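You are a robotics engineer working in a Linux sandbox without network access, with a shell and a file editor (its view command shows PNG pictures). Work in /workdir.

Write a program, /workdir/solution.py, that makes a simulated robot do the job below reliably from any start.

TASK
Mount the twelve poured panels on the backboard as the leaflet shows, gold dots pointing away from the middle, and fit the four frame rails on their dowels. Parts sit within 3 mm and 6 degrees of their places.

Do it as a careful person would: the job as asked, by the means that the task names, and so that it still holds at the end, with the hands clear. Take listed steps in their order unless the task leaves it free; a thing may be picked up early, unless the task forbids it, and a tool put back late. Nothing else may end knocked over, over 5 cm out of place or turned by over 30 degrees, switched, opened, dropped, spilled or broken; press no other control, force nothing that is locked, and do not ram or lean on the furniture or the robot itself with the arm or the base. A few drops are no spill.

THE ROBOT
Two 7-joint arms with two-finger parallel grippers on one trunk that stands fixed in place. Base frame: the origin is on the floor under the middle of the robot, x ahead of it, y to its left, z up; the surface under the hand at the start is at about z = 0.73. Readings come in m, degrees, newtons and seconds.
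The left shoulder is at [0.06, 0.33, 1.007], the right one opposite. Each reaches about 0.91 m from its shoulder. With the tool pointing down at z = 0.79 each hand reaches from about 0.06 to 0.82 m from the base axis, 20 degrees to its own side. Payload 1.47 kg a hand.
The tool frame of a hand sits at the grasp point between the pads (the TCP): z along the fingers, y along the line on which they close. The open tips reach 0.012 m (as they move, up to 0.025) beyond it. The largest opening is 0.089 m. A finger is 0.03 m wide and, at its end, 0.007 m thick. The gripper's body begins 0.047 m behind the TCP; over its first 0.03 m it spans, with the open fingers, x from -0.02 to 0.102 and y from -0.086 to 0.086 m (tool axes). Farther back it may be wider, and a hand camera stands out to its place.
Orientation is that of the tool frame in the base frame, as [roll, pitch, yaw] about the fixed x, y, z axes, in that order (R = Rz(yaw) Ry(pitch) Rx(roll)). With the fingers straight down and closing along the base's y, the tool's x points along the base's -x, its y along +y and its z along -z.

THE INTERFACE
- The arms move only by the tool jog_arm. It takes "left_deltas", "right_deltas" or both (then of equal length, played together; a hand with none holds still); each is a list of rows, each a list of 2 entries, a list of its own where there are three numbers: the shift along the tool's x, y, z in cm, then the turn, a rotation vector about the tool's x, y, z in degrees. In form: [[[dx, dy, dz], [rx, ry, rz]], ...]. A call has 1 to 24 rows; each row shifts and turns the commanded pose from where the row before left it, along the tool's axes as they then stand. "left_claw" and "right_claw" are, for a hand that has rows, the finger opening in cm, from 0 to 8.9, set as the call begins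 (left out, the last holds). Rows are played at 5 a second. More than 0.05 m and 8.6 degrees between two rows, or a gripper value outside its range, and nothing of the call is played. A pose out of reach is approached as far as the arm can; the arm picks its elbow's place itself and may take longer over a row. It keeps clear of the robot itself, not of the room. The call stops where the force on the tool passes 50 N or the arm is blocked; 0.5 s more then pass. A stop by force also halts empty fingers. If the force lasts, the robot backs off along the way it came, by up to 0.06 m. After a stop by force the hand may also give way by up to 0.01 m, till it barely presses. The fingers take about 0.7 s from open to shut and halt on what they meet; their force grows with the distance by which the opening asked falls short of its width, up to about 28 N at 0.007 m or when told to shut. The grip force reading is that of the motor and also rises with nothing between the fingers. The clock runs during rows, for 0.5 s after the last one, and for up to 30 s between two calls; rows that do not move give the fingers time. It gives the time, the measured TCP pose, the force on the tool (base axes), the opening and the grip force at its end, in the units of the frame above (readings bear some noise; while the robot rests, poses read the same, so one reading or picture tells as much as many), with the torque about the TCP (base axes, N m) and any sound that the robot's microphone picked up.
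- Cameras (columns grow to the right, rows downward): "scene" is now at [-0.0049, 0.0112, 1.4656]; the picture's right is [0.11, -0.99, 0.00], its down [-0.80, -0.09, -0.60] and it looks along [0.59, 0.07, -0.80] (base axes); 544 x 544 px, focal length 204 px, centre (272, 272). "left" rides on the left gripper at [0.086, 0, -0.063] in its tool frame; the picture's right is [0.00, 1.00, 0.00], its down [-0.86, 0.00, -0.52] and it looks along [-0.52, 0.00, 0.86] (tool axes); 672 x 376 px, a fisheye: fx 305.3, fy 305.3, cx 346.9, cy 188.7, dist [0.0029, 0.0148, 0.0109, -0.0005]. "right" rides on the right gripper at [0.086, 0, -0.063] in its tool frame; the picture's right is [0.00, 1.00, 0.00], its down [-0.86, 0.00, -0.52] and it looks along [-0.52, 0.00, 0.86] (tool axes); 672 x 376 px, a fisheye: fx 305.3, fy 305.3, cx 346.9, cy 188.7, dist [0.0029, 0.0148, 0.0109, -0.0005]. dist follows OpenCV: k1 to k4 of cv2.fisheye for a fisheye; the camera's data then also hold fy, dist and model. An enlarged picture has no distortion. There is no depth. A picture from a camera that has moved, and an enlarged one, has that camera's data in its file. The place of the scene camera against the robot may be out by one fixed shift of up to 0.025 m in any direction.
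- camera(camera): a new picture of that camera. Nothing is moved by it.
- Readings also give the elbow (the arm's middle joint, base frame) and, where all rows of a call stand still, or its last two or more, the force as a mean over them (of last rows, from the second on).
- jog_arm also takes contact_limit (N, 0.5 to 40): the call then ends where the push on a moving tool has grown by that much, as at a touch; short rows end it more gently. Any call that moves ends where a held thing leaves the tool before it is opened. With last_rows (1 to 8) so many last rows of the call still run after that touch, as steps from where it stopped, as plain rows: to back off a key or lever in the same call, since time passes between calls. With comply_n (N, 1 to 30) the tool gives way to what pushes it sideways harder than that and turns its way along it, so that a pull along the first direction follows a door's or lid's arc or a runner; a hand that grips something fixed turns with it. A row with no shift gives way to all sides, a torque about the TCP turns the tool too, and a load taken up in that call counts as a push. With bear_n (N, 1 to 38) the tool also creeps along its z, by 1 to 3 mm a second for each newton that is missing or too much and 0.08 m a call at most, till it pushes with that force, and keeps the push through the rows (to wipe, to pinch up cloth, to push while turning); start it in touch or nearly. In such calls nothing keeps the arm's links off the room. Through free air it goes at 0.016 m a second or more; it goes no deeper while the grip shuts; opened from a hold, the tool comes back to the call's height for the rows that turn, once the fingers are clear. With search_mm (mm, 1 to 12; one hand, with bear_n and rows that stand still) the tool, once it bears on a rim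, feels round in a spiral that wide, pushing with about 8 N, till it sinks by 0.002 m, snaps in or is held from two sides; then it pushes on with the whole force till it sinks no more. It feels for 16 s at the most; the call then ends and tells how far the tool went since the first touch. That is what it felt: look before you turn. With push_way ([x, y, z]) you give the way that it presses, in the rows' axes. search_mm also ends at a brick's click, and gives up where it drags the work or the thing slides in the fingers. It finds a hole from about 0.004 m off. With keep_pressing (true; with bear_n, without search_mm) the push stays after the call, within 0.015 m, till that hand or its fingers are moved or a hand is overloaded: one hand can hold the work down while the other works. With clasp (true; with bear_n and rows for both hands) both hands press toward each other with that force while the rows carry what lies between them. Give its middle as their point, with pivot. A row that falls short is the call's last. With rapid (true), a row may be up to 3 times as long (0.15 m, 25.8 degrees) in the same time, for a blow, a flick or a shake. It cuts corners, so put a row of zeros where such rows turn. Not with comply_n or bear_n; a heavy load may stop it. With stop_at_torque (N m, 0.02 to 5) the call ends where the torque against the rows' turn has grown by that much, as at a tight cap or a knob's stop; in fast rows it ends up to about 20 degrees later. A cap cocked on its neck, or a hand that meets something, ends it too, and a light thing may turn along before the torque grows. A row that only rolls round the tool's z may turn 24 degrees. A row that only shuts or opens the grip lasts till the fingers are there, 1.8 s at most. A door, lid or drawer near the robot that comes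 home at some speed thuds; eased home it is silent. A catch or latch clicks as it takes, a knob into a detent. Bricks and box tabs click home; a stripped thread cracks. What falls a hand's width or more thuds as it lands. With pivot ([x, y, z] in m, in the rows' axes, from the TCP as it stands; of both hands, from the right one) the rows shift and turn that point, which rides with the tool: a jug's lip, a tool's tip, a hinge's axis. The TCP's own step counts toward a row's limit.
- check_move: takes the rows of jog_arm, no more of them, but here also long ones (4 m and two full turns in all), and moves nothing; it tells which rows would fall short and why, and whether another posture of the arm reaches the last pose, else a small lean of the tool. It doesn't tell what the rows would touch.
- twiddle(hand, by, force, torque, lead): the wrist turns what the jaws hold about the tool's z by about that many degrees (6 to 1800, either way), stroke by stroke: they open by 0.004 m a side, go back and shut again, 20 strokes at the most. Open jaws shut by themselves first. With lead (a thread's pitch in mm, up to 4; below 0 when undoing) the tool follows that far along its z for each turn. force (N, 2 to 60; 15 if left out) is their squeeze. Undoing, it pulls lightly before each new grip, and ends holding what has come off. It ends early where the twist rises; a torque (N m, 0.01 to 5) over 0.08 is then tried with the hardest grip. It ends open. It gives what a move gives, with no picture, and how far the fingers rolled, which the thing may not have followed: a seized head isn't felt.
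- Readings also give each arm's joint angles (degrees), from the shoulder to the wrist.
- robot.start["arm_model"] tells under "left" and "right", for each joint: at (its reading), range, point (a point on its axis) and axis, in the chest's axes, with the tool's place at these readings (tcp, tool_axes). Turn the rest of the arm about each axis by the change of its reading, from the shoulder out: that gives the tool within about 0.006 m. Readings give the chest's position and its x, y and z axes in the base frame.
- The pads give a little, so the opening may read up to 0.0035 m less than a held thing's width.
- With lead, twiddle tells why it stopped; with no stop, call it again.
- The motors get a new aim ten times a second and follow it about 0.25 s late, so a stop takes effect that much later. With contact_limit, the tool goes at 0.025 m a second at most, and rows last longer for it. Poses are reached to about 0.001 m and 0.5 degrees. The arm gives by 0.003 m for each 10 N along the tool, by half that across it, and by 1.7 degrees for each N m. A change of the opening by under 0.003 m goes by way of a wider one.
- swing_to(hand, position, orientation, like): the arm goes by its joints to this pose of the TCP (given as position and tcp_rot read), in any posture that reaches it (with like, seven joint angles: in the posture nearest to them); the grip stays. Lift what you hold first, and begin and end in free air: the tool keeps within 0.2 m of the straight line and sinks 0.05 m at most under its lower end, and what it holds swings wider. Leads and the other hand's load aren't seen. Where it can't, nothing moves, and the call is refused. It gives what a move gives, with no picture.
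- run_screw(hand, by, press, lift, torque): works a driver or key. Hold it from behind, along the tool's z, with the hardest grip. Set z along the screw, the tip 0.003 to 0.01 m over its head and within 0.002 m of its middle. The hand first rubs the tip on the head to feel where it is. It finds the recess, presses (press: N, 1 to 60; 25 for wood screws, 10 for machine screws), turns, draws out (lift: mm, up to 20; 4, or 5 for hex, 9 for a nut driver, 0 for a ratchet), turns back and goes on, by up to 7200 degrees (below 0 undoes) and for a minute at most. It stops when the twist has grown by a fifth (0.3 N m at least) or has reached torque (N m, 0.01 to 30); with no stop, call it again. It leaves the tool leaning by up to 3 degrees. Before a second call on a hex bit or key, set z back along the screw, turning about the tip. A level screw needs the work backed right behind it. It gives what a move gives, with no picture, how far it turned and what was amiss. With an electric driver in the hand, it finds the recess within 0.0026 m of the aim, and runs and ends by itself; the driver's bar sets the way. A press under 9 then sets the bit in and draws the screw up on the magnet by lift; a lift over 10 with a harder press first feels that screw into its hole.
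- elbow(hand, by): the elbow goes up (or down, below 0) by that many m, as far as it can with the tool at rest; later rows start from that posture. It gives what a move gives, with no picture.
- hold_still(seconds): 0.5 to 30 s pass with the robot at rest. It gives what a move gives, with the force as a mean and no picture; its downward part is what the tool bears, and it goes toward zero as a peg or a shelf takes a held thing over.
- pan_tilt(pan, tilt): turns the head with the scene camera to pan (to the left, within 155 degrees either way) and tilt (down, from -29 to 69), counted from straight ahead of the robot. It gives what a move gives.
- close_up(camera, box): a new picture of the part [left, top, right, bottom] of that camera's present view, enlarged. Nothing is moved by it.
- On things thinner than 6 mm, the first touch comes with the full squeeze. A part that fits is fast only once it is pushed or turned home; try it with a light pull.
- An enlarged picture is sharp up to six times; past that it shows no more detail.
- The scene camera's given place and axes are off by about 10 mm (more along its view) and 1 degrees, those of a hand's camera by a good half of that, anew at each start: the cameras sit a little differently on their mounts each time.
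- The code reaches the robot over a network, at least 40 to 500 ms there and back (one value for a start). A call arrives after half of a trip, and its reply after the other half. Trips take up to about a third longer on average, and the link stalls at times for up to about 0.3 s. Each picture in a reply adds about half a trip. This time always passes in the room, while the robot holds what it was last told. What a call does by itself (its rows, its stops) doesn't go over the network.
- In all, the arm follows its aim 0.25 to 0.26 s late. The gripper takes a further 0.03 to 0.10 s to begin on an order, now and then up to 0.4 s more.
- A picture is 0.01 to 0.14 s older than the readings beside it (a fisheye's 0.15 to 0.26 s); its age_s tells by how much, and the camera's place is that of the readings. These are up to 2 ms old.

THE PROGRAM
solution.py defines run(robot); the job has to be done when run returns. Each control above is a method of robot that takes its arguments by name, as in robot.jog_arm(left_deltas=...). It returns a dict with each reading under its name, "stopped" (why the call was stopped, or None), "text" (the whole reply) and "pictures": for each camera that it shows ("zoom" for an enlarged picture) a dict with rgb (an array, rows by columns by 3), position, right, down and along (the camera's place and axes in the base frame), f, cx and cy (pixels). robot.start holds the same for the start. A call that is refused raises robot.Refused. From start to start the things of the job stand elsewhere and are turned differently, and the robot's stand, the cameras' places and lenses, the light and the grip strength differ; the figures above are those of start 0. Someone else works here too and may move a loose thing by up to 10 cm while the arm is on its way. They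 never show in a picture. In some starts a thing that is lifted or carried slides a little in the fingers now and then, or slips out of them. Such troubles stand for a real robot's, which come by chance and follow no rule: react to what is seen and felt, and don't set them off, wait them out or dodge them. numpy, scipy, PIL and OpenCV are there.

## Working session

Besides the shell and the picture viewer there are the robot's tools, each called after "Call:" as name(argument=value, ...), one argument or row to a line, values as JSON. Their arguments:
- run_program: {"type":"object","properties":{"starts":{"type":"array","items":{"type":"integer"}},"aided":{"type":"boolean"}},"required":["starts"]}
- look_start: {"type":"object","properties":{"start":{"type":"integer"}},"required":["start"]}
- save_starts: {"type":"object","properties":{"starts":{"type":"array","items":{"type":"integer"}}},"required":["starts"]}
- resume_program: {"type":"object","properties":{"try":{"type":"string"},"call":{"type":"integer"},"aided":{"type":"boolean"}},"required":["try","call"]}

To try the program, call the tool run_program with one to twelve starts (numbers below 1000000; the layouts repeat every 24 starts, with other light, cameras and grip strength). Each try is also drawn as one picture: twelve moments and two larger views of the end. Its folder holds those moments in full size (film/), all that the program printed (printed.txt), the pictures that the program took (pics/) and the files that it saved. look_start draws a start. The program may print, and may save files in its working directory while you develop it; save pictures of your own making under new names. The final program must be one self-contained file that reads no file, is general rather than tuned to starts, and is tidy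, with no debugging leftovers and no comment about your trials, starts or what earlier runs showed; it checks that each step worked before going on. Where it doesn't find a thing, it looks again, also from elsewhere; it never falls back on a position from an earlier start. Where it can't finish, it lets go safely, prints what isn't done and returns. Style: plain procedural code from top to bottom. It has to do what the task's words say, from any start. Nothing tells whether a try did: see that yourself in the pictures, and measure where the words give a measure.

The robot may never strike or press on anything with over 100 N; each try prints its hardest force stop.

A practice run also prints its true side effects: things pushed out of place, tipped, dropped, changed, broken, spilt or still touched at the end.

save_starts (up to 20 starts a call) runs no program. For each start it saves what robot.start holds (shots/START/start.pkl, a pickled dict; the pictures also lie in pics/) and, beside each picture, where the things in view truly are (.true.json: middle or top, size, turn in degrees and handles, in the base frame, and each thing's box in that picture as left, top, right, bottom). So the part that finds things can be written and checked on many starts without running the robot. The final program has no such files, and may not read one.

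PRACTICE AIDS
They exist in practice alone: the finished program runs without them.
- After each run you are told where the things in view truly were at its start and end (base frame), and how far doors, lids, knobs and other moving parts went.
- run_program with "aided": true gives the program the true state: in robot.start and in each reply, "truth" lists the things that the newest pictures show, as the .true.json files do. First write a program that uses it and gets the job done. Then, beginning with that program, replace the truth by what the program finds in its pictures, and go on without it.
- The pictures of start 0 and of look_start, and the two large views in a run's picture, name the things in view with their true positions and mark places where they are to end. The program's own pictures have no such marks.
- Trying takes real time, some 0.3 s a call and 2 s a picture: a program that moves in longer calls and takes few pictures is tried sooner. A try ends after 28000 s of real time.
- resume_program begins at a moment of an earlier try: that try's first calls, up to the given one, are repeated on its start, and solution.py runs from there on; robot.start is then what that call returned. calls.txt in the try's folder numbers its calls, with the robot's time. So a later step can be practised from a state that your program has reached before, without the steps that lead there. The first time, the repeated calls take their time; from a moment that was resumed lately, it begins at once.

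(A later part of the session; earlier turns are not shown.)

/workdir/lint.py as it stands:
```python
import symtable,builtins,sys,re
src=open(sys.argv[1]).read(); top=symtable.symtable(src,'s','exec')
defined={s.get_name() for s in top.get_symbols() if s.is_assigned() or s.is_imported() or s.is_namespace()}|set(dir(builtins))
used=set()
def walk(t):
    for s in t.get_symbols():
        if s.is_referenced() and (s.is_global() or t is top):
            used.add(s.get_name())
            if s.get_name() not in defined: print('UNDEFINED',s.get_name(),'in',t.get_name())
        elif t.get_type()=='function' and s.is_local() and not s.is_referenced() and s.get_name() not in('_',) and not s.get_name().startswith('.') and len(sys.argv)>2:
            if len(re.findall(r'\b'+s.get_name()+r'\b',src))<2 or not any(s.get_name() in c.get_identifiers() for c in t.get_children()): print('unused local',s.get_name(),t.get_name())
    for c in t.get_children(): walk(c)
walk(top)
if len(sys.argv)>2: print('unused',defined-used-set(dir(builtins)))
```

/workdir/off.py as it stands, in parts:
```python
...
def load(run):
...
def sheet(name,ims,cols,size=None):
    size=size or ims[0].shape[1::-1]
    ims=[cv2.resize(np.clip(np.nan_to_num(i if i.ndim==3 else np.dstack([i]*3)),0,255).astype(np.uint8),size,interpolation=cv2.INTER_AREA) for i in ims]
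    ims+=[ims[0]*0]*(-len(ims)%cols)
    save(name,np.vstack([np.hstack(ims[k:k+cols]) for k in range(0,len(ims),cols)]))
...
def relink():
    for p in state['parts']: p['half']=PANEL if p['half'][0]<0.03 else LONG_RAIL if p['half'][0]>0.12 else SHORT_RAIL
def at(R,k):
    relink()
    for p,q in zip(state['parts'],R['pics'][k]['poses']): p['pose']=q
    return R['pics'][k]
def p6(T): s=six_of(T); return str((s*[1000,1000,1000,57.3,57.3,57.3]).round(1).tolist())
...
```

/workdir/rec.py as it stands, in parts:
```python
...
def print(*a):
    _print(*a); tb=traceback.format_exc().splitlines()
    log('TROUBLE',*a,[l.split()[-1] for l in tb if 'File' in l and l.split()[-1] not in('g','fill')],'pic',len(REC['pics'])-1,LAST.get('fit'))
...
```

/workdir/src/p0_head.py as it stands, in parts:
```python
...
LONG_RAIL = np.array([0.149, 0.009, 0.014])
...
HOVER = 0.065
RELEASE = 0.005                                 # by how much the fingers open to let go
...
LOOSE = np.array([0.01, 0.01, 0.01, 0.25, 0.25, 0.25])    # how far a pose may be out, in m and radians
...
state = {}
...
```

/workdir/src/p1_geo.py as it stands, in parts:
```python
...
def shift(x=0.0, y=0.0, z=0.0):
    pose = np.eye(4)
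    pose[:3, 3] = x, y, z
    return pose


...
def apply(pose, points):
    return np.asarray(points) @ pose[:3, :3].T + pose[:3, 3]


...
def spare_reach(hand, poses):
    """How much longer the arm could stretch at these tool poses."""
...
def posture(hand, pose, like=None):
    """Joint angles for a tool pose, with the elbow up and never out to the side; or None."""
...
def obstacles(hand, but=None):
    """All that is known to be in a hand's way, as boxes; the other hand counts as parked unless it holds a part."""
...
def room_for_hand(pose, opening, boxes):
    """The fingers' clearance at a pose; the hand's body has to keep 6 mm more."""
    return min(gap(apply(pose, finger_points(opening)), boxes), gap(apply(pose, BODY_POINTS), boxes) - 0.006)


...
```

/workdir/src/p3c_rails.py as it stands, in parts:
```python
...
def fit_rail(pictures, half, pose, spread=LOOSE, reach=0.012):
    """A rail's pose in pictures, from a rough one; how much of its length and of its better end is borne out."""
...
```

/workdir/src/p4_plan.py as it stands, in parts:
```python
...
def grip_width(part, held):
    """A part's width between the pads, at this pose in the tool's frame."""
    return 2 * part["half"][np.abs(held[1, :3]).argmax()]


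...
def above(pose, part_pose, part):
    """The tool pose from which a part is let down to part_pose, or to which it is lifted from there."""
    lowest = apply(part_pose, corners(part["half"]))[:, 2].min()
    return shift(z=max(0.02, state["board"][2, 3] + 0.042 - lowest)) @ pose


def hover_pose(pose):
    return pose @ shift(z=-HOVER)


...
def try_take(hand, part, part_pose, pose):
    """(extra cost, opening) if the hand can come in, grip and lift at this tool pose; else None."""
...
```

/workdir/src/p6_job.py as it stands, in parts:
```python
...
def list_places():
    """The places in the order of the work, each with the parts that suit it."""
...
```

```bash
cd /workdir; ls -la runs/018_start121 runs/018_start121/film | head -40; ls runs/018_start121/pics | tail; cat off.py; cat lg.sh; cat build.sh; free -m
```

```text
runs/018_start121:
total 1168
drwxr-xr-x  4 agent agent    4096 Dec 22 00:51 .
drwxr-xr-x 70 agent agent    4096 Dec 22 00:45 ..
-rw-r--r--  1 agent agent    1753 Jan  1  1970 calls.txt
drwxr-xr-x  2 agent agent    4096 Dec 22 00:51 film
-rw-r--r--  1 agent agent 1079616 Jan  1  1970 film.png
-rw-r--r--  1 agent agent     105 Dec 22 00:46 log.txt
drwxr-xr-x  2 agent agent    4096 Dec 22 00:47 pics
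-rw-r--r--  1 agent agent       0 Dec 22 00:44 printed.txt
-rw-r--r--  1 agent agent   90047 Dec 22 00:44 solution.py

runs/018_start121/film:
total 1960
drwxr-xr-x 2 agent agent   4096 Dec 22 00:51 .
drwxr-xr-x 4 agent agent   4096 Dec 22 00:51 ..
-rw-r--r-- 1 agent agent 181252 Jan  1  1970 00_0s.png
-rw-r--r-- 1 agent agent 158883 Jan  1  1970 01_11s.png
-rw-r--r-- 1 agent agent 164748 Jan  1  1970 02_25s.png
-rw-r--r-- 1 agent agent 162487 Jan  1  1970 03_37s.png
-rw-r--r-- 1 agent agent 158158 Jan  1  1970 04_50s.png
-rw-r--r-- 1 agent agent 160224 Jan  1  1970 05_67s.png
-rw-r--r-- 1 agent agent 163451 Jan  1  1970 06_81s.png
-rw-r--r-- 1 agent agent 157796 Jan  1  1970 07_93s.png
-rw-r--r-- 1 agent agent 160744 Jan  1  1970 08_105s.png
-rw-r--r-- 1 agent agent 164746 Jan  1  1970 09_118s.png
-rw-r--r-- 1 agent agent 162674 Jan  1  1970 10_133s.png
-rw-r--r-- 1 agent agent 177978 Jan  1  1970 11_145s.png
092_zoom.json
092_zoom.png
100_zoom.json
100_zoom.png
105_zoom.json
105_zoom.png
108_zoom.json
108_zoom.png
113_zoom.json
113_zoom.png
import sys,pickle,time,glob
SRC=sorted(glob.glob('/workdir/src/p*.py'))
for f in SRC+['/workdir/devlib.py']: exec(compile(open(f).read(),f,'exec'))
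np.set_printoptions(suppress=True,linewidth=160,precision=4)
def load(run):
    d=glob.glob(f'/workdir/runs/{run}*')[0]; R=pickle.load(open(d+'/rec.pkl','rb')); n=int(d.split('start')[-1])
    st=pickle.load(open(f'/workdir/shots/{n%24}/start.pkl','rb'))
    state.clear(); state.update(reply=st,parts=[],felt=[]); learn_arms(st); learn_cameras(st)
    state.update(R['state']); f=dict(state['furniture']); set_board(state['board']); state['furniture']=f; state['tried']=[]; state['mount']['scene']=np.eye(4)
    for p in R['pics']:
        p['rgb']=cv2.imdecode(p.pop('png'),1); p['smooth']={}
        p['pose']=p['base']@state['mount'][p['camera']]
    R['n']=n
    if 'balance' not in R['state']:
        for c in ('left','right','scene'):
            g=[]
            for p in R['pics']:
                if p['camera']==c and p['tag']=='cal':
                    g.append(np.nanmedian(sample(cv2.blur(p['rgb'].astype(np.float32),(9,9)),project(p,apply(state['board'],CELLS[:8]-(PITCH/2,0,0)))),0))
            if g: state['balance'][c]=g[-1].mean()/g[-1]
    if 'faces' in R:
        for p,f in zip(state['parts'],R['faces']): p['face']=f
    return R
def save(name,im): cv2.imwrite('/workdir/v/'+name+'.png',np.clip(np.nan_to_num(im),0,255).astype(np.uint8)[...,::-1] if im.ndim==3 else np.clip(np.nan_to_num(im),0,255).astype(np.uint8))
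def sheet(name,ims,cols,size=None):
    size=size or ims[0].shape[1::-1]
    ims=[cv2.resize(np.clip(np.nan_to_num(i if i.ndim==3 else np.dstack([i]*3)),0,255).astype(np.uint8),size,interpolation=cv2.INTER_AREA) for i in ims]
    ims+=[ims[0]*0]*(-len(ims)%cols)
    save(name,np.vstack([np.hstack(ims[k:k+cols]) for k in range(0,len(ims),cols)]))
def recal(R):
    P=[p for p in R['pics'] if p['tag']=='cal' and p['camera']!='scene']
    for c in HANDS:
        p=[p for p in P if p['camera']==c][0]; state['mount'][c]=inv(p['base'])@camera_pose(p)
    state['mount']['scene']=np.eye(4)
    for p in P: p['pose']=p['base']@state['mount'][p['camera']]
    P=[p for p in P if shows_board(p)]; m=fit_cameras(P)
    for p in R['pics']: p['pose']=p['base']@state['mount'][p['camera']]; p['smooth']={}
    return m
def perr(pose,t):
    yaw=np.degrees(np.arctan2(pose[1,0]-pose[0,1],pose[0,0]+pose[1,1]))
    e=(yaw-t['yaw']-(0 if 'rail' in t['name'] else 90)+180)%360-180
    if 'rail' in t['name']: e=(np.degrees(np.arctan2(pose[1,0],pose[0,0]))-t['yaw']+90)%180-90
    return np.r_[1000*(pose[:3,3]-t['centre']),e,tilt_of(pose),t['tilt']].round(1)

RUNS=['009_start44','009_start46']+['011_start%d'%n for n in (41,30,39,31,28,33)]
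TILES=((0.42,-0.14),(0.42,0.08),(0.17,0.08),(0.17,-0.14),(-0.17,-0.14),(-0.17,0.08),(-0.42,0.08),(-0.42,-0.14))
def rerr(pose,R):
    t=min([t for t in R['truth'] if 'rail' in t['name']],key=lambda t:norm(pose[:3,3]-t['centre']))
    e=1000*(pose[:3,3]-t['centre']); ax=pose[:3,0]
    return f"{t['name'][:5]} al{e@ax:5.1f} ac{e@np.cross([0,0,1],ax):5.1f} z{e[2]:5.1f} yaw{perr(pose,t)[3]:5.1f} tilt {tilt_of(pose):3.0f}/{t['tilt']:3.0f}"
def draw_rail(p,half,pose,reach=0.0015):
    im=p['rgb'].copy(); _,pts,found=rail_edges(p,half,pose,reach)
    e=np.abs(edge_errors(p,apply(pose,pts),found))
    for u,v,c,x in zip(project(p,apply(pose,pts)),found[0],found[2],e):
        cv2.circle(im,tuple(u.round().astype(int)),3,(0,255,0) if c>0.5 and x<0.7 else (255,0,0) if c<=0.5 else (0,0,255),-1)
    return im
def relink():
    for p in state['parts']: p['half']=PANEL if p['half'][0]<0.03 else LONG_RAIL if p['half'][0]>0.12 else SHORT_RAIL
def at(R,k):
    relink()
    for p,q in zip(state['parts'],R['pics'][k]['poses']): p['pose']=q
    return R['pics'][k]
def p6(T): s=six_of(T); return str((s*[1000,1000,1000,57.3,57.3,57.3]).round(1).tolist())
def draw_panel(p,pose,col=(0,255,0),im=None):
    im=p['rgb'].copy() if im is None else im
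    cv2.polylines(im,[project(p,apply(pose,rim(PAINT,PANEL[2])[:,0])).round().astype(np.int32)],True,col,2); return im
def crop(p,im,c,r=0.06):
    u=project(p,c+corners(np.array([r,r,0.005]))); lo=np.maximum(u.min(0),0).astype(int); hi=u.max(0).astype(int); return im[lo[1]:hi[1],lo[0]:hi[0]]
# lg.sh run from to
awk -v a=$2 -v b=$3 '$1>=a && $1<=b' runs/$1*/log.txt | grep -v "comply_n\|  short" | sed 's/\.0\b//g; s/, /,/g; s/  */ /g; s/-0\b\([],]\)/0\1/g; s/ of row /r/g; s/panel /p/g' | cut -c1-${4:-170}
cd /workdir; cat src/p*.py rec.py $1 > solution.py; python lint.py solution.py; date
               total        used        free      shared  buff/cache   available
Mem:            3987         267        3815          13          57        3720
Swap:              0           0           0
```

```bash
cd /workdir; export OMP_NUM_THREADS=1 OPENBLAS_NUM_THREADS=1; cat > t1.py <<'E'
exec(open('off.py').read())
R=load('018_start128'); 
ims=[R['pics'][k]['rgb'] for k in (122,123,124,125,126,127)]
print([i.shape for i in ims])
sheet('a',ims,3,(600,400))
E
python t1.py; ls runs/018_start128/film
```

```text
[(672, 672, 3), (672, 672, 3), (672, 672, 3), (672, 672, 3), (672, 672, 3), (672, 672, 3)]
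00_0s.png
01_54s.png
02_113s.png
03_183s.png
04_294s.png
05_457s.png
06_628s.png
07_821s.png
08_1014s.png
09_1251s.png
10_1540s.png
11_1869s.png
```

View /workdir/v/a.png

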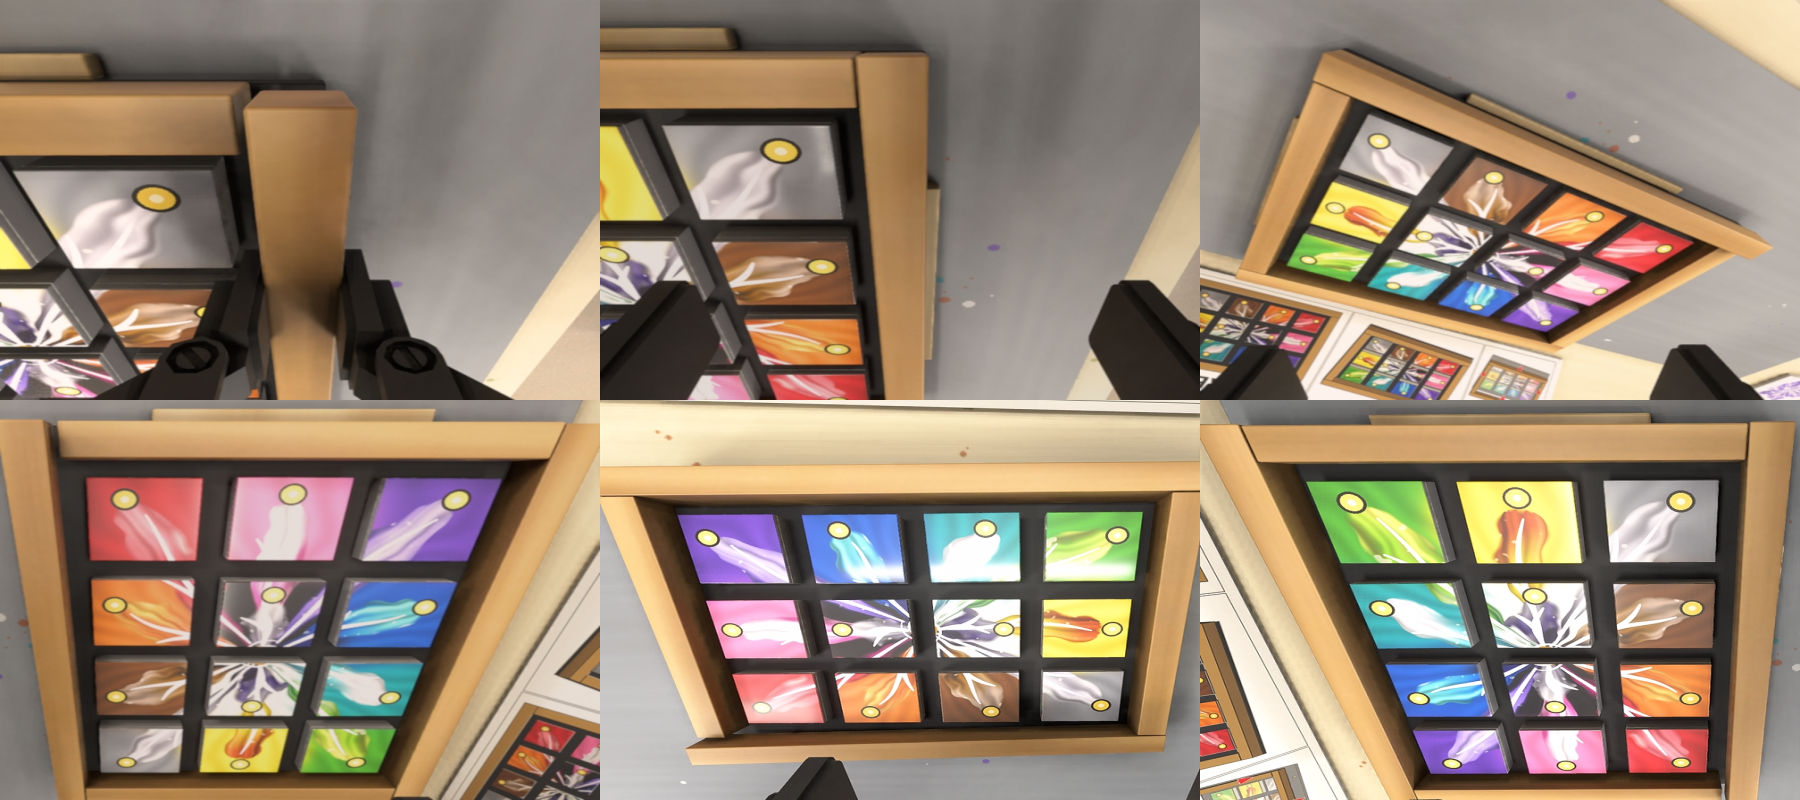

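```bash
cd /workdir; export OMP_NUM_THREADS=1 OPENBLAS_NUM_THREADS=1; cat > t2.py <<'E'
exec(open('off.py').read())
import os
runs=sorted(os.path.basename(d) for d in glob.glob('runs/018_*')+glob.glob('runs/017_*') if os.path.exists(d+'/rec.pkl'))
for run in (sys.argv[1:] or runs):
    R=load(run); relink()
    idx=[k for k,p in enumerate(R['pics']) if p['tag']=='inspect'][-4:]
    pics=[R['pics'][k] for k in idx]
    state['places']=list_places()
    out=[]
    for pl in state['places'][12:]:
        half=pl['parts'][0]['half']
        pose,sides,end=fit_rail(pics,half,pl['pose'],LOOSE*(0.3,0.3,1,0.3,0.3,0.1),0.012)
        e=inv(pl['pose'])@pose
        ends=apply(e,[(half[0],0,0),(-half[0],0,0)])[:,2]*1000
        out.append(f"{ends.round(1)} {sides:.2f}")
    print(run,len(idx),' | '.join(out))
E
python t2.py
```

```text
017_start107 4 [ 0.8 -1.6] 0.86 | [-0.7 -0.3] 0.81 | [-0.1 -0.5] 0.72 | [-0.9 -2. ] 0.87
017_start109 4 [ 0. -1.] 0.87 | [-0.2 -0.8] 0.80 | [1.2 1.3] 0.80 | [ -7.3 -10.7] 0.92
017_start110 4 [-1.9 -1.6] 0.91 | [-0.6 -0.7] 0.84 | [-0.7 -0.5] 0.89 | [-1.  -0.8] 0.85
017_start112 4 [-0.6 -1.6] 0.88 | [-0.4 -0.2] 0.69 | [-0.8 -0.5] 0.82 | [-1.2 -1.2] 0.81
017_start114 4 [-0.9  0.1] 0.80 | [1.1 1.5] 0.79 | [-1.  -1.1] 0.83 | [-0.5 -0.4] 0.85
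017_start115 4 [-1.3 -1.1] 0.89 | [0.5 0.5] 0.85 | [-0.5 -0.7] 0.86 | [-2.3 -0.9] 0.82
017_start117 4 [-6.2 -4.7] 0.93 | [ 6.2 -0.9] 0.44 | [-0.4 -0.8] 0.85 | [-7.1  0.1] 0.85
017_start119 4 [-4.5 -2.4] 0.86 | [-0.5 -0.9] 0.80 | [-0.8 -1. ] 0.80 | [-10.8  26.4] 0.79
018_start120 4 [-1.  -1.9] 0.87 | [-0.5 -0.4] 0.77 | [-0.6 -0.7] 0.85 | [-0.1 -2. ] 0.84
018_start123 4 [1.  4.4] 0.79 | [-1.5 -1.5] 0.83 | [-1.2 -1.8] 0.80 | [-5.4 -2.1] 0.84
018_start124 4 [-1.8 -1.7] 0.89 | [8.4 9.3] 0.38 | [-1.4 -1.3] 0.84 | [-1.7 -1.8] 0.88
018_start126 4 [-1.6 -0.8] 0.81 | [-1.8 -1.5] 0.86 | [ 0.1 -0.1] 0.84 | [-1.9 -0.6] 0.86
018_start128 4 [-1.9 -1.4] 0.83 | [-1.2 -1.2] 0.79 | [-0.4 -1.2] 0.84 | [13.7 -0.4] 0.96
018_start130 4 [-6.9  7. ] 0.84 | [0.7 0.7] 0.91 | [1.8 1.2] 0.85 | [-10.4  -6.8] 0.93
018_start132 4 [-1.8 -0.4] 0.84 | [-0.5 -0.9] 0.78 | [-1.  -0.8] 0.90 | [-1.6 -1.2] 0.91
018_start134 4 [-0.7 -0.4] 0.84 | [1.3 1.7] 0.74 | [ 0.2 -0.6] 0.85 | [-0.7 -2.1] 0.89
018_start137 4 [-2.  -0.6] 0.83 | [1.2 2. ] 0.69 | [-0.1 -0.4] 0.85 | [-1.5 -1.2] 0.88
018_start140 4 [2.6 3.8] 0.80 | [-0.3 -0.6] 0.79 | [2.1 2. ] 0.82 | [-11.9  27.4] 0.70
018_start142 4 [-0.8 -1.6] 0.76 | [1.  0.2] 0.78 | [0.5 1.1] 0.70 | [-0.  -0.5] 0.84
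```

```bash
cd /workdir; ls runs/018_start121/pics | head -60 | tr '\n' ' '; cat runs/018_start121/pics/113_zoom.json; ls shots | head -40 | tr '\n' ' '; ls -la --time-style=full-iso runs/018_start121/pics | tail -4; ls -la --time-style=full-iso runs/018_start1*/log.txt runs/018_start1*/film.png; head -4 runs/018_start12[034]/log.txt | cut -c1-200
```

```text
000_left.json 000_left.png 000_right.json 000_right.png 000_scene.json 000_scene.png 013_zoom.json 013_zoom.png 015_zoom.json 015_zoom.png 019_zoom.json 019_zoom.png 024_zoom.json 024_zoom.png 029_zoom.json 029_zoom.png 042_zoom.json 042_zoom.png 044_zoom.json 044_zoom.png 049_zoom.json 049_zoom.png 052_zoom.json 052_zoom.png 056_zoom.json 056_zoom.png 070_zoom.json 070_zoom.png 071_zoom.json 071_zoom.png 079_zoom.json 079_zoom.png 084_zoom.json 084_zoom.png 087_zoom.json 087_zoom.png 092_zoom.json 092_zoom.png 100_zoom.json 100_zoom.png 105_zoom.json 105_zoom.png 108_zoom.json 108_zoom.png 113_zoom.json 113_zoom.png {"position": [0.5725, -0.2737, 1.1414], "right": [0.0007, -1.0, -0.0021], "down": [-0.9439, -0.0014, 0.3304], "along": [-0.3304, 0.0017, -0.9439], "f": 686.2, "cx": 246.9, "cy": 482.8, "age_s": 0.232}0 1 10 11 12 13 14 15 16 17 18 19 2 20 21 22 23 3 4 41 5 6 7 8 9 -rw-r--r-- 1 agent agent    197 1970-01-01 00:00:00.000000000 +0000 108_zoom.json
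-rw-r--r-- 1 agent agent 493771 1970-01-01 00:00:00.000000000 +0000 108_zoom.png
-rw-r--r-- 1 agent agent    200 1970-01-01 00:00:00.000000000 +0000 113_zoom.json
-rw-r--r-- 1 agent agent 471876 1970-01-01 00:00:00.000000000 +0000 113_zoom.png
-rw-r--r-- 1 agent agent 1066228 1970-01-01 00:00:00.000000000 +0000 runs/018_start120/film.png
-rw-r--r-- 1 agent agent   13036 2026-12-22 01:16:41.116123216 +0000 runs/018_start120/log.txt
-rw-r--r-- 1 agent agent 1079616 1970-01-01 00:00:00.000000000 +0000 runs/018_start121/film.png
-rw-r--r-- 1 agent agent     105 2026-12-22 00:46:49.992123216 +0000 runs/018_start121/log.txt
-rw-r--r-- 1 agent agent 1067929 1970-01-01 00:00:00.000000000 +0000 runs/018_start123/film.png
-rw-r--r-- 1 agent agent   14826 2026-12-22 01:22:42.816123216 +0000 runs/018_start123/log.txt
-rw-r--r-- 1 agent agent 1033534 1970-01-01 00:00:00.000000000 +0000 runs/018_start124/film.png
-rw-r--r-- 1 agent agent   13800 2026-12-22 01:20:00.400123216 +0000 runs/018_start124/log.txt
-rw-r--r-- 1 agent agent  962785 1970-01-01 00:00:00.000000000 +0000 runs/018_start126/film.png
-rw-r--r-- 1 agent agent   14987 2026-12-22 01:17:46.392123216 +0000 runs/018_start126/log.txt
-rw-r--r-- 1 agent agent 1039531 1970-01-01 00:00:00.000000000 +0000 runs/018_start128/film.png
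-rw-r--r-- 1 agent agent   13914 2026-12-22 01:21:09.644123216 +0000 runs/018_start128/log.txt
-rw-r--r-- 1 agent agent 1034549 1970-01-01 00:00:00.000000000 +0000 runs/018_start130/film.png
-rw-r--r-- 1 agent agent   14468 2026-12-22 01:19:52.244123216 +0000 runs/018_start130/log.txt
-rw-r--r-- 1 agent agent  994123 1970-01-01 00:00:00.000000000 +0000 runs/018_start132/film.png
-rw-r--r-- 1 agent agent   14400 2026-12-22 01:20:19.272237726 +0000 runs/018_start132/log.txt
-rw-r--r-- 1 agent agent 1023906 1970-01-01 00:00:00.000000000 +0000 runs/018_start134/film.png
-rw-r--r-- 1 agent agent   16975 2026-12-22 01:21:27.236123216 +0000 runs/018_start134/log.txt
-rw-r--r-- 1 agent agent 1012933 1970-01-01 00:00:00.000000000 +0000 runs/018_start137/film.png
-rw-r--r-- 1 agent agent   16408 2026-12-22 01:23:35.752123216 +0000 runs/018_start137/log.txt
-rw-r--r-- 1 agent agent 1064816 1970-01-01 00:00:00.000000000 +0000 runs/018_start140/film.png
-rw-r--r-- 1 agent agent   14647 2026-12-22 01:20:09.348123216 +0000 runs/018_start140/log.txt
-rw-r--r-- 1 agent agent 1015023 1970-01-01 00:00:00.000000000 +0000 runs/018_start142/film.png
-rw-r--r-- 1 agent agent   14196 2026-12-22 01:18:53.164123216 +0000 runs/018_start142/log.txt
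==> runs/018_start120/log.txt <==
   110 board [494.9, 50.0, 751.4, 0.0, 0.0, -0.0]
   120 leaflet [280.9, -4.3, 98.4, -3.5, -59.7, -5.7]
   170 survey 8 pic 19 missing []
   170 PLAN panel 1 of row 1 [322.2, -345.9, 761.6, 4.5, 8.1, -124.7] right cost 0.0 lean -0 off [-0.0, -0.0, 17.6] roll 0 open 0.064 mount slant 0 1s

==> runs/018_start123/log.txt <==
   113 board [545.0, 49.6, 751.7, -0.0, 0.0, -0.1]
   122 leaflet [269.5, 13.7, 98.4, -0.4, -59.8, -0.4]
   180 survey 8 pic 19 missing []
   180 PLAN panel 1 of row 1 [547.2, -380.0, 749.9, 0.0, 0.3, 12.9] right cost 0.4 lean -10 off [-1.3, 0.0, 19.9] roll 0 open 0.064 mount slant 0 0s

==> runs/018_start124/log.txt <==
   115 board [595.0, 150.0, 751.6, -0.0, 0.0, -0.1]
   125 leaflet [289.3, -5.1, 98.5, -2.7, -59.8, -4.4]
   184 survey 8 pic 19 missing []
   184 PLAN panel 1 of row 1 [736.7, -119.1, 743.9, 13.0, 10.9, 90.3] right cost 2.2 lean -20 off [-0.0, -4.4, 21.4] roll 0 open 0.064 rest [-170.4, -146.8, -2.0, -0.0, -0.0, 180.0] 4s
```

Call:
save_starts(
  starts=[121],
)

```text
shots/121: start.pkl, pics/000_scene.true.json, pics/000_right.true.json, pics/000_left.true.json
```

```bash
cd /workdir; cat ed.py; cp -r src src_v4; cat > e1.py <<'E'
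exec(open('ed.py').read())
E
for r in 123 134; do echo == $r; grep -n TROUBLE runs/018_start$r/log.txt | cut -c1-200; done; for r in 137 140; do echo == $r; grep -n TROUBLE runs/018_start$r/log.txt | cut -c1-200; done
```

```text
def sub(f,a,b):
    s=open(f).read(); assert s.count(a)>=1,(f,a); open(f,'w').write(s.replace(a,b))
def between(f,a,b,new):
    s=open(f).read(); i=s.index(a); j=s.index(b,i) if b else len(s); open(f,'w').write(s[:i]+new+s[j:])
== 123
94:   871 TROUBLE panel 1 of row 3: it didn't come up in the fingers ['advance', 'pick_up'] pic 63 None
109:   996 TROUBLE panel 2 of row 3: it doesn't lie in the fingers as it should ['advance', 'seat', 'check_load'] pic 72 [-0.0, 0.4]
111:  1000 TROUBLE panel 2 of row 3: the right hand was stopped: stopped (right hand): the held thing left the tool; the commanded pose is now the measured one ['recover', 'put_away', 'set_down', 'sea
125:  1110 TROUBLE panel 3 of row 3: the fingers didn't close on it ['advance', 'pick_up', 'close_on'] pic 79 None
170:  1520 TROUBLE the right rail: it isn't where it was ['advance', 'measure_rail'] pic 110 [0.3, 0.1, 0.5, 0.1, 0.4, 0.2]
197:  1881 TROUBLE The panels and the rails are in their places. [] pic 141 None
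== 134
70:   598 TROUBLE panel 1 of row 2: the fingers didn't close on it ['advance', 'pick_up', 'close_on'] pic 54 None
75:   655 TROUBLE panel 1 of row 2: it can't be set down as it is held ['advance', 'seat', 'carry'] pic 57 None
81:   706 TROUBLE panel 1 of row 2: it can't be set down as it is held ['advance', 'seat', 'carry'] pic 60 None
153:  1182 TROUBLE panel 3 of row 3: it didn't come up in the fingers ['advance', 'pick_up'] pic 95 None
228:  1800 TROUBLE The panels and the rails are in their places. [] pic 145 None
== 137
89:   875 TROUBLE panel 1 of row 3: the fingers didn't close on it ['advance', 'pick_up', 'close_on'] pic 69 None
164:  1468 TROUBLE the right rail: a finger met something on the way down ['advance', 'pick_up'] pic 114 None
215:  2009 TROUBLE The panels and the rails are in their places. [] pic 163 None
== 140
153:  1245 TROUBLE the right rail: a finger met something on the way down ['advance', 'pick_up'] pic 101 None
170:  1477 TROUBLE the right rail: a finger met something on the way down ['advance', 'pick_up'] pic 120 None
195:  1778 TROUBLE The panels and the rails are in their places. [] pic 146 None
```

```bash
cd /workdir; sh lg.sh 018_start134 570 790; echo; sh lg.sh 018_start123 960 1090 230; echo; sh lg.sh 018_start123 1470 1680; echo; sh lg.sh 018_start137 1400 1780; echo; sh lg.sh 018_start140 1190 1640
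```

```text
 574 see 53 [0.1,0.8,1.1,-0.4,2,0] [0.9,1]
 574 DONE p4r1 ['[0.1,0.8,1.1,-0.4,2,0]']
 574 PLAN p1r2 [530.2,-250.2,750.5,0,0.1,-87] left cost 1.2 lean -10 off [-1.3,0,19.9] roll 0 open 0.064 mount slant 0 0s
 582 see 54 [-0.6,-0.1,-0.3,0.1,0,-0.1] [0.9,1]
 598 TROUBLE p1r2: the fingers didn't close on it ['advance','pick_up','close_on'] pic 54 None
 623 survey 1 pic 55 missing []
 623 PLAN p1r2 [487.7,-301.9,750.5,0,0,-88.3] left cost 2.1 lean 20 off [-2.6,0,27.4] roll 0 open 0.064 mount slant 0 0s
 642 see 56 [0,0.6,0.3,0,0.2,0] [0.9,1]
 655 load 57 [-0.3,-0.1,0.8,0,-0.4,0] [0.7,0.8] 0.0503
 655 TROUBLE p1r2: it can't be set down as it is held ['advance','seat','carry'] pic 57 None
 658 load 58 [0,0,-0.1,0,0.1,0] [0.6,0.8] 0.0503
 673 PLAN p1r2 [499.6,-311.2,749.1,-0.1,-0.1,-90.3] right cost 2.6 lean 30 off [-3.8,0,22.1] roll 0 open 0.064 mount slant 0 0s
 694 see 59 [0.5,-0.5,1.1,0,0.1,-0.2] [0.9,1]
 706 load 60 [0.3,0.3,3,0,-4.2,0] [0.6,0.8] 0.05
 706 TROUBLE p1r2: it can't be set down as it is held ['advance','seat','carry'] pic 60 None
 709 load 61 [0.3,0,0.7,0,-2,0] [0.6,0.7] 0.05
 724 PLAN p1r2 [498.9,-310.6,748.9,0.4,0.4,-90.3] left cost 2.7 lean -20 off [-2.6,0,27.4] roll 0 open 0.064 mount slant 0 1s
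 749 see 62 [0.4,0.3,1.1,0,-0.4,-0.2] [0.9,1]
 765 load 63 [-0.4,-0.2,-0.1,0,-0.1,0] [0.6,0.9] 0.0499
 777 load 64 [0.1,0,-0.1,0,-0.4,-0.1] [0.7,0.9] 0.0499
 783 load 65 [0.2,0,-0.1,0,0.4,0] [0.7,0.9] 0.0499

 971 see 70 [-1.1,-0.7,-0.8,0.8,1.7,-0.3] [0.6,0.9]
 987 load 71 [0.5,-0.3,0.5,0,-1.5,0] [0.7,0.9] 0.05
 996 TROUBLE p2r3: it doesn't lie in the fingers as it should ['advance','seat','check_load'] pic 72 [0,0.4]
 1000 swing_to {} stopped (right hand): the held thing left the tool; the commanded pose is now the measured one F [-0.2,-1.1,0.1] z 0.8195 
 1000 TROUBLE p2r3: the right hand was stopped: stopped (right hand): the held thing left the tool; the commanded pose is now the measured one ['recover','put_away','set_down','seat','carry','travel','follow','swing'] pic 72 [0,0.
 1023 survey 1 pic 73 missing []
 1023 PLAN p2r3 [472.5,92.5,770.5,-8.6,-10.7,-9.1] left cost 0.4 lean 10 off [0,-1.3,19.9] roll 0 open 0.064 mount slant 0 1s
 1036 see 74 [-1.4,1.4,-1.6,-2.6,0.7,0.1] [0.9,1]
 1054 load 75 [-2.1,0.1,1.1,0,1.9,0] [0.8,1] 0.0502
 1057 load 76 [0.1,0,-0.1,0,-0.1,0] [0.8,1] 0.0502
 1065 load 77 [0,0,0,0,0,0] [0.8,0.8] 0.0502
 1086 see 78 [0.5,0.6,0.5,0,0,-0.2] [0.9,1]
 1086 DONE p2r3 ['[0.5,0.6,0.5,0,0,-0.2]']
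 1086 PLAN p3r3 [464.6,498.7,746.2,-14.3,-10.9,-75.5] left cost 0.4 lean -0 off [0,0,17.6] roll 0 open 0.064 mount slant 0 0s

 1474 load 107 [0.1,0,-0.3,0,-0.1,0] [0.9,0.9] 0.0176
 1496 see 108 [-0.3,0.4,0.1,-0.2,0.7,-0.3] [0.8,0.9]
 1496 DONE the left rail ['[0.3,-0.4,0.1,-1.1,-0.2,179.7]']
 1520 TROUBLE the right rail: it isn't where it was ['advance','measure_rail'] pic 110 [0.3,0.1,0.5,0.1,0.4,0.2]
 1528 survey 1 pic 111 missing ['short rail']
 1561 survey 4 pic 115 missing ['short rail']
 1632 survey 8 pic 123 missing []
 1660 measure 125 [1.2,-0.2,-5.6,2.4,-0.2,0] [0.6,0.2,1,0.9,1,0.9]
 1660 PLAN short rail [482,-174.1,754.6,0,0.8,173.4] right cost 1.8 lean -0 off [-25,0,29] roll 0 open 0.032 mount slant 0 0s
 1669 see 126 [-0.2,0,0.1,0.2,0,0.1] [1,0.9]

 1406 load 109 [-0.4,-0.1,-0.8,0,0.4,0.1] [0.9,0.8] 0.0179
 1410 load 110 [0,0,0,0,0,0] [0.9,0.8] 0.0179
 1432 see 111 [-1.2,0.1,-0.6,-0.2,-0.5,0] [1,0.7]
 1432 DONE the left rail ['[1.2,-0.1,-0.6,0.8,-0.3,180]']
 1448 measure 113 [0.3,-0.1,-1.2,-0.2,0.4,-0.1] [0.6,0.3,1,0.9,1,0.9]
 1448 PLAN short rail [626.5,272.8,753.6,-0.5,0,1.5] left cost 3.4 lean -10 off [26.7,0,31.2] roll 0 open 0.024 mount slant 0 3s
 1458 see 114 [-0.2,0.1,-0.1,0.1,0.4,0.1] [1,0.9]
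 1466 jog_arm {'contact_limit': 5} stopped in row 8 (left hand): the force on the tool changed by as much as was asked; the commanded pose now li F [0.1,-0.4,-0.9] z 0.79
 1468 TROUBLE the right rail: a finger met something on the way down ['advance','pick_up'] pic 114 None
 1530 survey 8 pic 122 missing []
 1582 measure 124 [2,0.7,4.5,2.9,-4.5,0.4] [0.6,0.3,0.9,0.9,0.9,0.9]
 1582 PLAN short rail [626.3,272.8,753.7,-0.5,0,1.5] left cost 4.7 lean -0 off [75,0,29] roll 0 open 0.024 mount slant 0 6s
 1596 see 125 [-0.3,-0.2,-0.1,0,0.5,0.1] [1,0.9]
 1613 load 126 [-1,-0.1,-1.2,0,1.3,-0.1] [0.9,0.9] 0.0181
 1622 load 127 [0.4,-0.1,0.9,0,-1.3,-0.1] [0.9,0.9] 0.0181
 1629 load 128 [-0.2,0,0.3,0,0.2,-0.1] [0.9,0.9] 0.0181
 1648 see 129 [0.5,0.1,-1,0.1,0.3,0] [1,0.9]
 1648 DONE the right rail ['[-0.5,-0.1,-1,0.5,-0.1,-180]']
 1667 measure 131 [0.6,0.5,1.1,-179.8,1.7,0.5] [1,0.9,1,0.7,1,0.9]
 1667 PLAN long rail [411.9,351.2,738.4,-69.9,-67.8,68.6] left cost 2.8 lean -0 off [-75,0,28.8] roll 0 open 0.042 turn over [-100,-99.7,110,-90,0,0] 1s
 1676 see 132 [-0.5,0.1,0.2,0,0,-1.1] [1,0.9]
 1690 measure 134 [0.4,0,-0.4,0,0,1.1] [1,0.9,1,0.9,1,0.9]
 1690 PLAN long rail [412.1,351.1,738.3,-69.9,-67.8,68.6] left cost 3.2 lean -10 off [-76.7,0,31] roll 0 open 0.042 turn over [-100,-99.7,110,-90,0,0] 2s
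 1698 see 135 [0,0.4,0.2,-0.1,0,-0.6] [1,0.8]
 1712 measure 137 [-0.3,-0.2,0.2,0.4,0,0.3] [1,0.9,1,0.9,1,0.9]
 1712 PLAN long rail [411.6,350.8,738.1,-69.5,-67.7,68.6] left cost 4.3 lean -10 off [-101.7,0,31] roll 0 open 0.042 turn over [-100,-99.7,110,-90,0,0] 4s
 1723 see 138 [0.1,0.5,0.1,-0.1,-0.1,-0.4] [0.9,0.9]
 1738 measure 140 [-0.2,-0.7,-0.2,-0.1,0.1,0.4] [1,0.9,1,0.9,1,0.9]
 1738 PLAN long rail [411.8,350.7,738.3,-69.7,-67.8,68.5] left cost 3.4 lean 10 off [-73.3,0,31] roll 0 open 0.042 turn over [-100,-99.7,110,0,-127.3,127.3] 3s
 1748 see 141 [-0.1,0.2,0.2,-0.1,0,-0.4] [0.9,0.7]
 1763 measure 143 [-0.7,-1.2,-0.3,0.3,-0.1,0.4] [0.9,0.8,0.9,0.9,0.9,0.9]
 1763 PLAN long rail [411.8,349.9,739.2,-69.4,-67.7,68.6] left cost 2.6 lean -0 off [75,0,28.8] roll 0 open 0.042 turn over [-100,-99.7,110,-90,0,0] 1s
 1770 see 144 [0.8,0.6,0.4,-0.2,0,0.6] [0.9,0.9]

 1203 see 98 [-0.1,0.3,-0.4,-0.1,0.1,0.1] [0.9,0.9]
 1203 DONE the left rail ['[0.1,-0.3,-0.4,0.1,0.2,-180]']
 1227 measure 100 [0.2,0.7,0,-0.2,-0.1,-0.7] [1,0.9,1,0.8,1,0.8]
 1227 PLAN short rail [650.7,-425.3,739.5,89.8,1.9,1.6] right cost 0.3 lean -0 off [25,0,19.8] roll 0 open 0.042 turn over [-100,-49.7,110,0,-127.3,-127.3] 0s
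 1234 see 101 [-0.6,-0.6,0.2,0.1,0,0.4] [0.9,0.9]
 1242 jog_arm {'contact_limit': 5} stopped in row 10 (right hand): the force on the tool changed by as much as was asked; the commanded pose now F [0.1,1.1,1.3] z 0.762 
 1245 TROUBLE the right rail: a finger met something on the way down ['advance','pick_up'] pic 101 None
 1306 survey 8 pic 109 missing []
 1343 measure 111 [0.3,1.2,0,-0.1,-0.2,-0.8] [1,0.8,1,0.9,1,0.9]
 1343 PLAN short rail [650.5,-425.2,739.7,89.8,1.8,1.7] right cost 0.7 lean -10 off [-26.7,0,22] roll 0 open 0.042 turn over [-100,-49.7,110,0,-127.3,-127.3] 0s
 1350 see 112 [0.4,-1,0.1,0.2,-0.1,0] [0.9,0.9]
 1366 load 113 [-0.1,0.2,0.4,0,-0.4,-0.1] [1,0.9] 0.028
 1366 hand over from right
 1374 load 114 [0.1,0.1,-0.1,0,-0.1,0] [0.9,0.9] 0.028
 1408 load 115 [-0.8,-0.6,0.5,0,0.4,0] [0.9,0.9] 0.018
 1408 handed over
 1420 load 116 [-0.2,0,0.7,0,-0.6,0] [0.9,0.9] 0.018
 1434 see 117 [0.2,-0.2,0.2,0.2,0.2,0] [1,0.9]
 1460 measure 119 [1.4,-0.5,1.2,0.5,-0.4,-0.1] [0.5,0.4,1,0.9,1,0.9]
 1460 PLAN short rail [570.1,-131.8,755.8,0.3,0.5,180] right cost 1.8 lean -0 off [25,0,29] roll 0 open 0.032 mount slant 0 0s
 1467 see 120 [-0.9,0.2,-0.5,-0.2,-0.1,0] [1,0.9]
 1474 jog_arm {'contact_limit': 5} stopped in row 8 (right hand): the force on the tool changed by as much as was asked; the commanded pose now l F [-0.5,-0.3,0.9] z 0.79
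 1477 TROUBLE the right rail: a finger met something on the way down ['advance','pick_up'] pic 120 None
 1538 survey 8 pic 128 missing []
 1577 measure 130 [0.1,-1,0.4,-1.7,0.3,-0.1] [0.7,0.4,1,0.9,1,0.9]
 1577 PLAN short rail [493.4,-163.3,755.3,-0.4,0,1.2] right cost 1.8 lean -0 off [-25,0,29] roll 0 open 0.032 mount slant 0 0s
 1590 see 131 [0.2,0.1,-0.5,0,-0.1,0.1] [1,0.8]
 1605 load 132 [-0.9,0.2,0.8,0,0.2,0.1] [0.9,0.9] 0.0182
 1612 load 133 [-0.7,0.1,0.9,0,1.1,-0.1] [0.9,0.9] 0.0182
 1618 load 134 [0.3,0,-1.2,0,-0.4,0] [0.9,0.9] 0.0182
```

```bash
cd /workdir; export OMP_NUM_THREADS=1 OPENBLAS_NUM_THREADS=1; cat > t4.py <<'E'
exec(open('off.py').read())
R=load('018_start134'); 
for k in (58,61):
    p=at(R,k); state['places']=list_places(); hand=p['camera']; held=p['load']; part=state['parts'][4]; goal=state['places'][4]['pose']
    print(k,hand,p6(held),p6(state['board']))
    pose=goal@inv(held); boxes=obstacles(hand,but=part)
    stops = (pose, above(pose, goal, part), hover_pose(pose), pose @ shift(z=-0.015), pose @ shift(z=-0.03))
    for s in stops: print('  ',p6(s),round(room_for_hand(s, grip_width(part, held) + RELEASE, boxes),4),round(spare_reach(hand,s),3),posture(hand,s))
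print(state['left']['range'])
R=load('018_start137')
for k in (132,135,138,141,144):
    p=at(R,k); hand=p['camera']; part=[q for q in state['parts'] if q['half'] is LONG_RAIL and q['pose'][0,3]<0.42][0]
    take=p['base']@shift(z=HOVER); boxes=obstacles(hand,but=part)
    print(k,p6(take),[round(room_for_hand(take,o,boxes),4) for o in (0.042,0.038,0.034,0.028)],try_take(hand,part,part['pose'],take),[posture(hand,s) is not None for s in (take,hover_pose(take),above(take,part['pose'],part))],
      [(n,round(room_for_hand(take,0.042,[b]),4)) for n,b in state['furniture'].items()])
E
python t4.py
```

```text
58 left [-7.4, -0.1, 27.3, 177.1, 0.0, 31.9] [645.0, 99.8, 751.6, 0.0, 0.0, -0.1]
   [642.6, 195.8, 787.8, 177.2, -0.2, 31.9] 0.0106 0.2 None
   [642.6, 195.8, 829.8, 177.2, -0.2, 31.9] 0.0432 0.199 [ 13.7223  23.9431  -0.5158 116.8306 -13.025   19.7809  24.7153]
   [619.9, 195.8, 848.7, 177.2, -0.2, 31.9] 0.044 0.22 [ 14.316   18.3308  -0.5028 121.6391 -13.2041  20.6594  25.3545]
   [637.4, 195.8, 801.9, 177.2, -0.2, 31.9] 0.0196 0.205 [ 13.4871  26.6993  -0.5746 118.1461 -15.7491  15.7833  27.3735]
   [632.2, 195.8, 815.9, 177.2, -0.2, 31.9] 0.0314 0.21 [ 13.7233  24.1506  -0.5396 119.3418 -14.9402  17.1367  26.7248]
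61 right [-9.0, 0.3, 23.5, 172.1, 0.0, 52.9] [645.0, 99.8, 751.6, 0.0, 0.0, -0.1]
   [639.4, 196.1, 784.1, 172.0, -0.2, 52.8] 0.006 0.025 [ 47.3048  64.3181  -0.4382  56.8379 -38.3544  40.888   72.8631]
   [639.4, 196.1, 826.1, 172.0, -0.2, 52.8] 0.0293 0.027 [ 47.4987  60.0331  -0.3087  57.8921 -36.4212  43.616   70.2551]
   [603.0, 196.2, 837.8, 172.0, -0.2, 52.8] -0.0072 0.05 [ 49.599   52.4337  -0.3318  69.0088 -39.2589  41.9398  75.499 ]
   [631.0, 196.1, 796.5, 172.0, -0.2, 52.8] 0.0162 0.032 [ 47.8033  61.2774  -0.4222  60.2366 -38.7645  40.877   73.7116]
   [622.6, 196.2, 808.9, 172.0, -0.2, 52.8] 0.0125 0.038 [ 48.3202  58.4455  -0.3981  63.2269 -39.0404  41.04    74.3966]
[[-175.  175.]
 [-116.  118.]
 [-175.  175.]
 [  -3.  181.]
 [-175.  175.]
 [ -95.  178.]
 [-175.  175.]]
132 [409.9, 276.4, 767.3, 125.3, -128.6, -0.3] [np.float64(0.0026), np.float64(0.0022), np.float64(0.0019), np.float64(0.0015)] (np.float64(0.580739940679601), np.float64(0.0428141839733566)) [True, True, True] [('board', 0.044), ('mat', np.float64(0.0026)), ('table', np.float64(0.0136)), ('wall', 0.044), ('leaflet', 0.044)]
135 [410.3, 275.1, 769.3, -120.8, 123.7, 10.9] [np.float64(0.0024), np.float64(0.002), np.float64(0.0017), np.float64(0.0014)] (np.float64(0.67241075396132), np.float64(0.04306244284261584)) [True, True, True] [('board', 0.044), ('mat', np.float64(0.0024)), ('table', np.float64(0.0134)), ('wall', 0.044), ('leaflet', 0.044)]
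138 [409.3, 248.5, 769.2, -120.8, 123.9, 11.0] [np.float64(0.0022), np.float64(0.0018), np.float64(0.0015), np.float64(0.0012)] (np.float64(0.7747643562044249), np.float64(0.042384652805047884)) [True, True, True] [('board', 0.044), ('mat', np.float64(0.0022)), ('table', np.float64(0.0132)), ('wall', 0.044), ('leaflet', 0.044)]
141 [410.3, 277.2, 769.4, 120.0, -123.3, 10.1] [np.float64(0.0024), np.float64(0.002), np.float64(0.0017), np.float64(0.0014)] (np.float64(0.6511870971496484), np.float64(0.0434611882176258)) [True, True, True] [('board', 0.044), ('mat', np.float64(0.0024)), ('table', np.float64(0.0134)), ('wall', 0.044), ('leaflet', 0.044)]
144 [413.8, 424.8, 767.4, -128.6, -125.5, 0.9] [np.float64(0.0026), np.float64(0.0022), np.float64(0.0019), np.float64(0.0016)] (np.float64(0.5418274645634962), np.float64(0.04244324485477815)) [True, True, True] [('board', 0.044), ('mat', np.float64(0.0026)), ('table', np.float64(0.0136)), ('wall', 0.044), ('leaflet', 0.044)]
```

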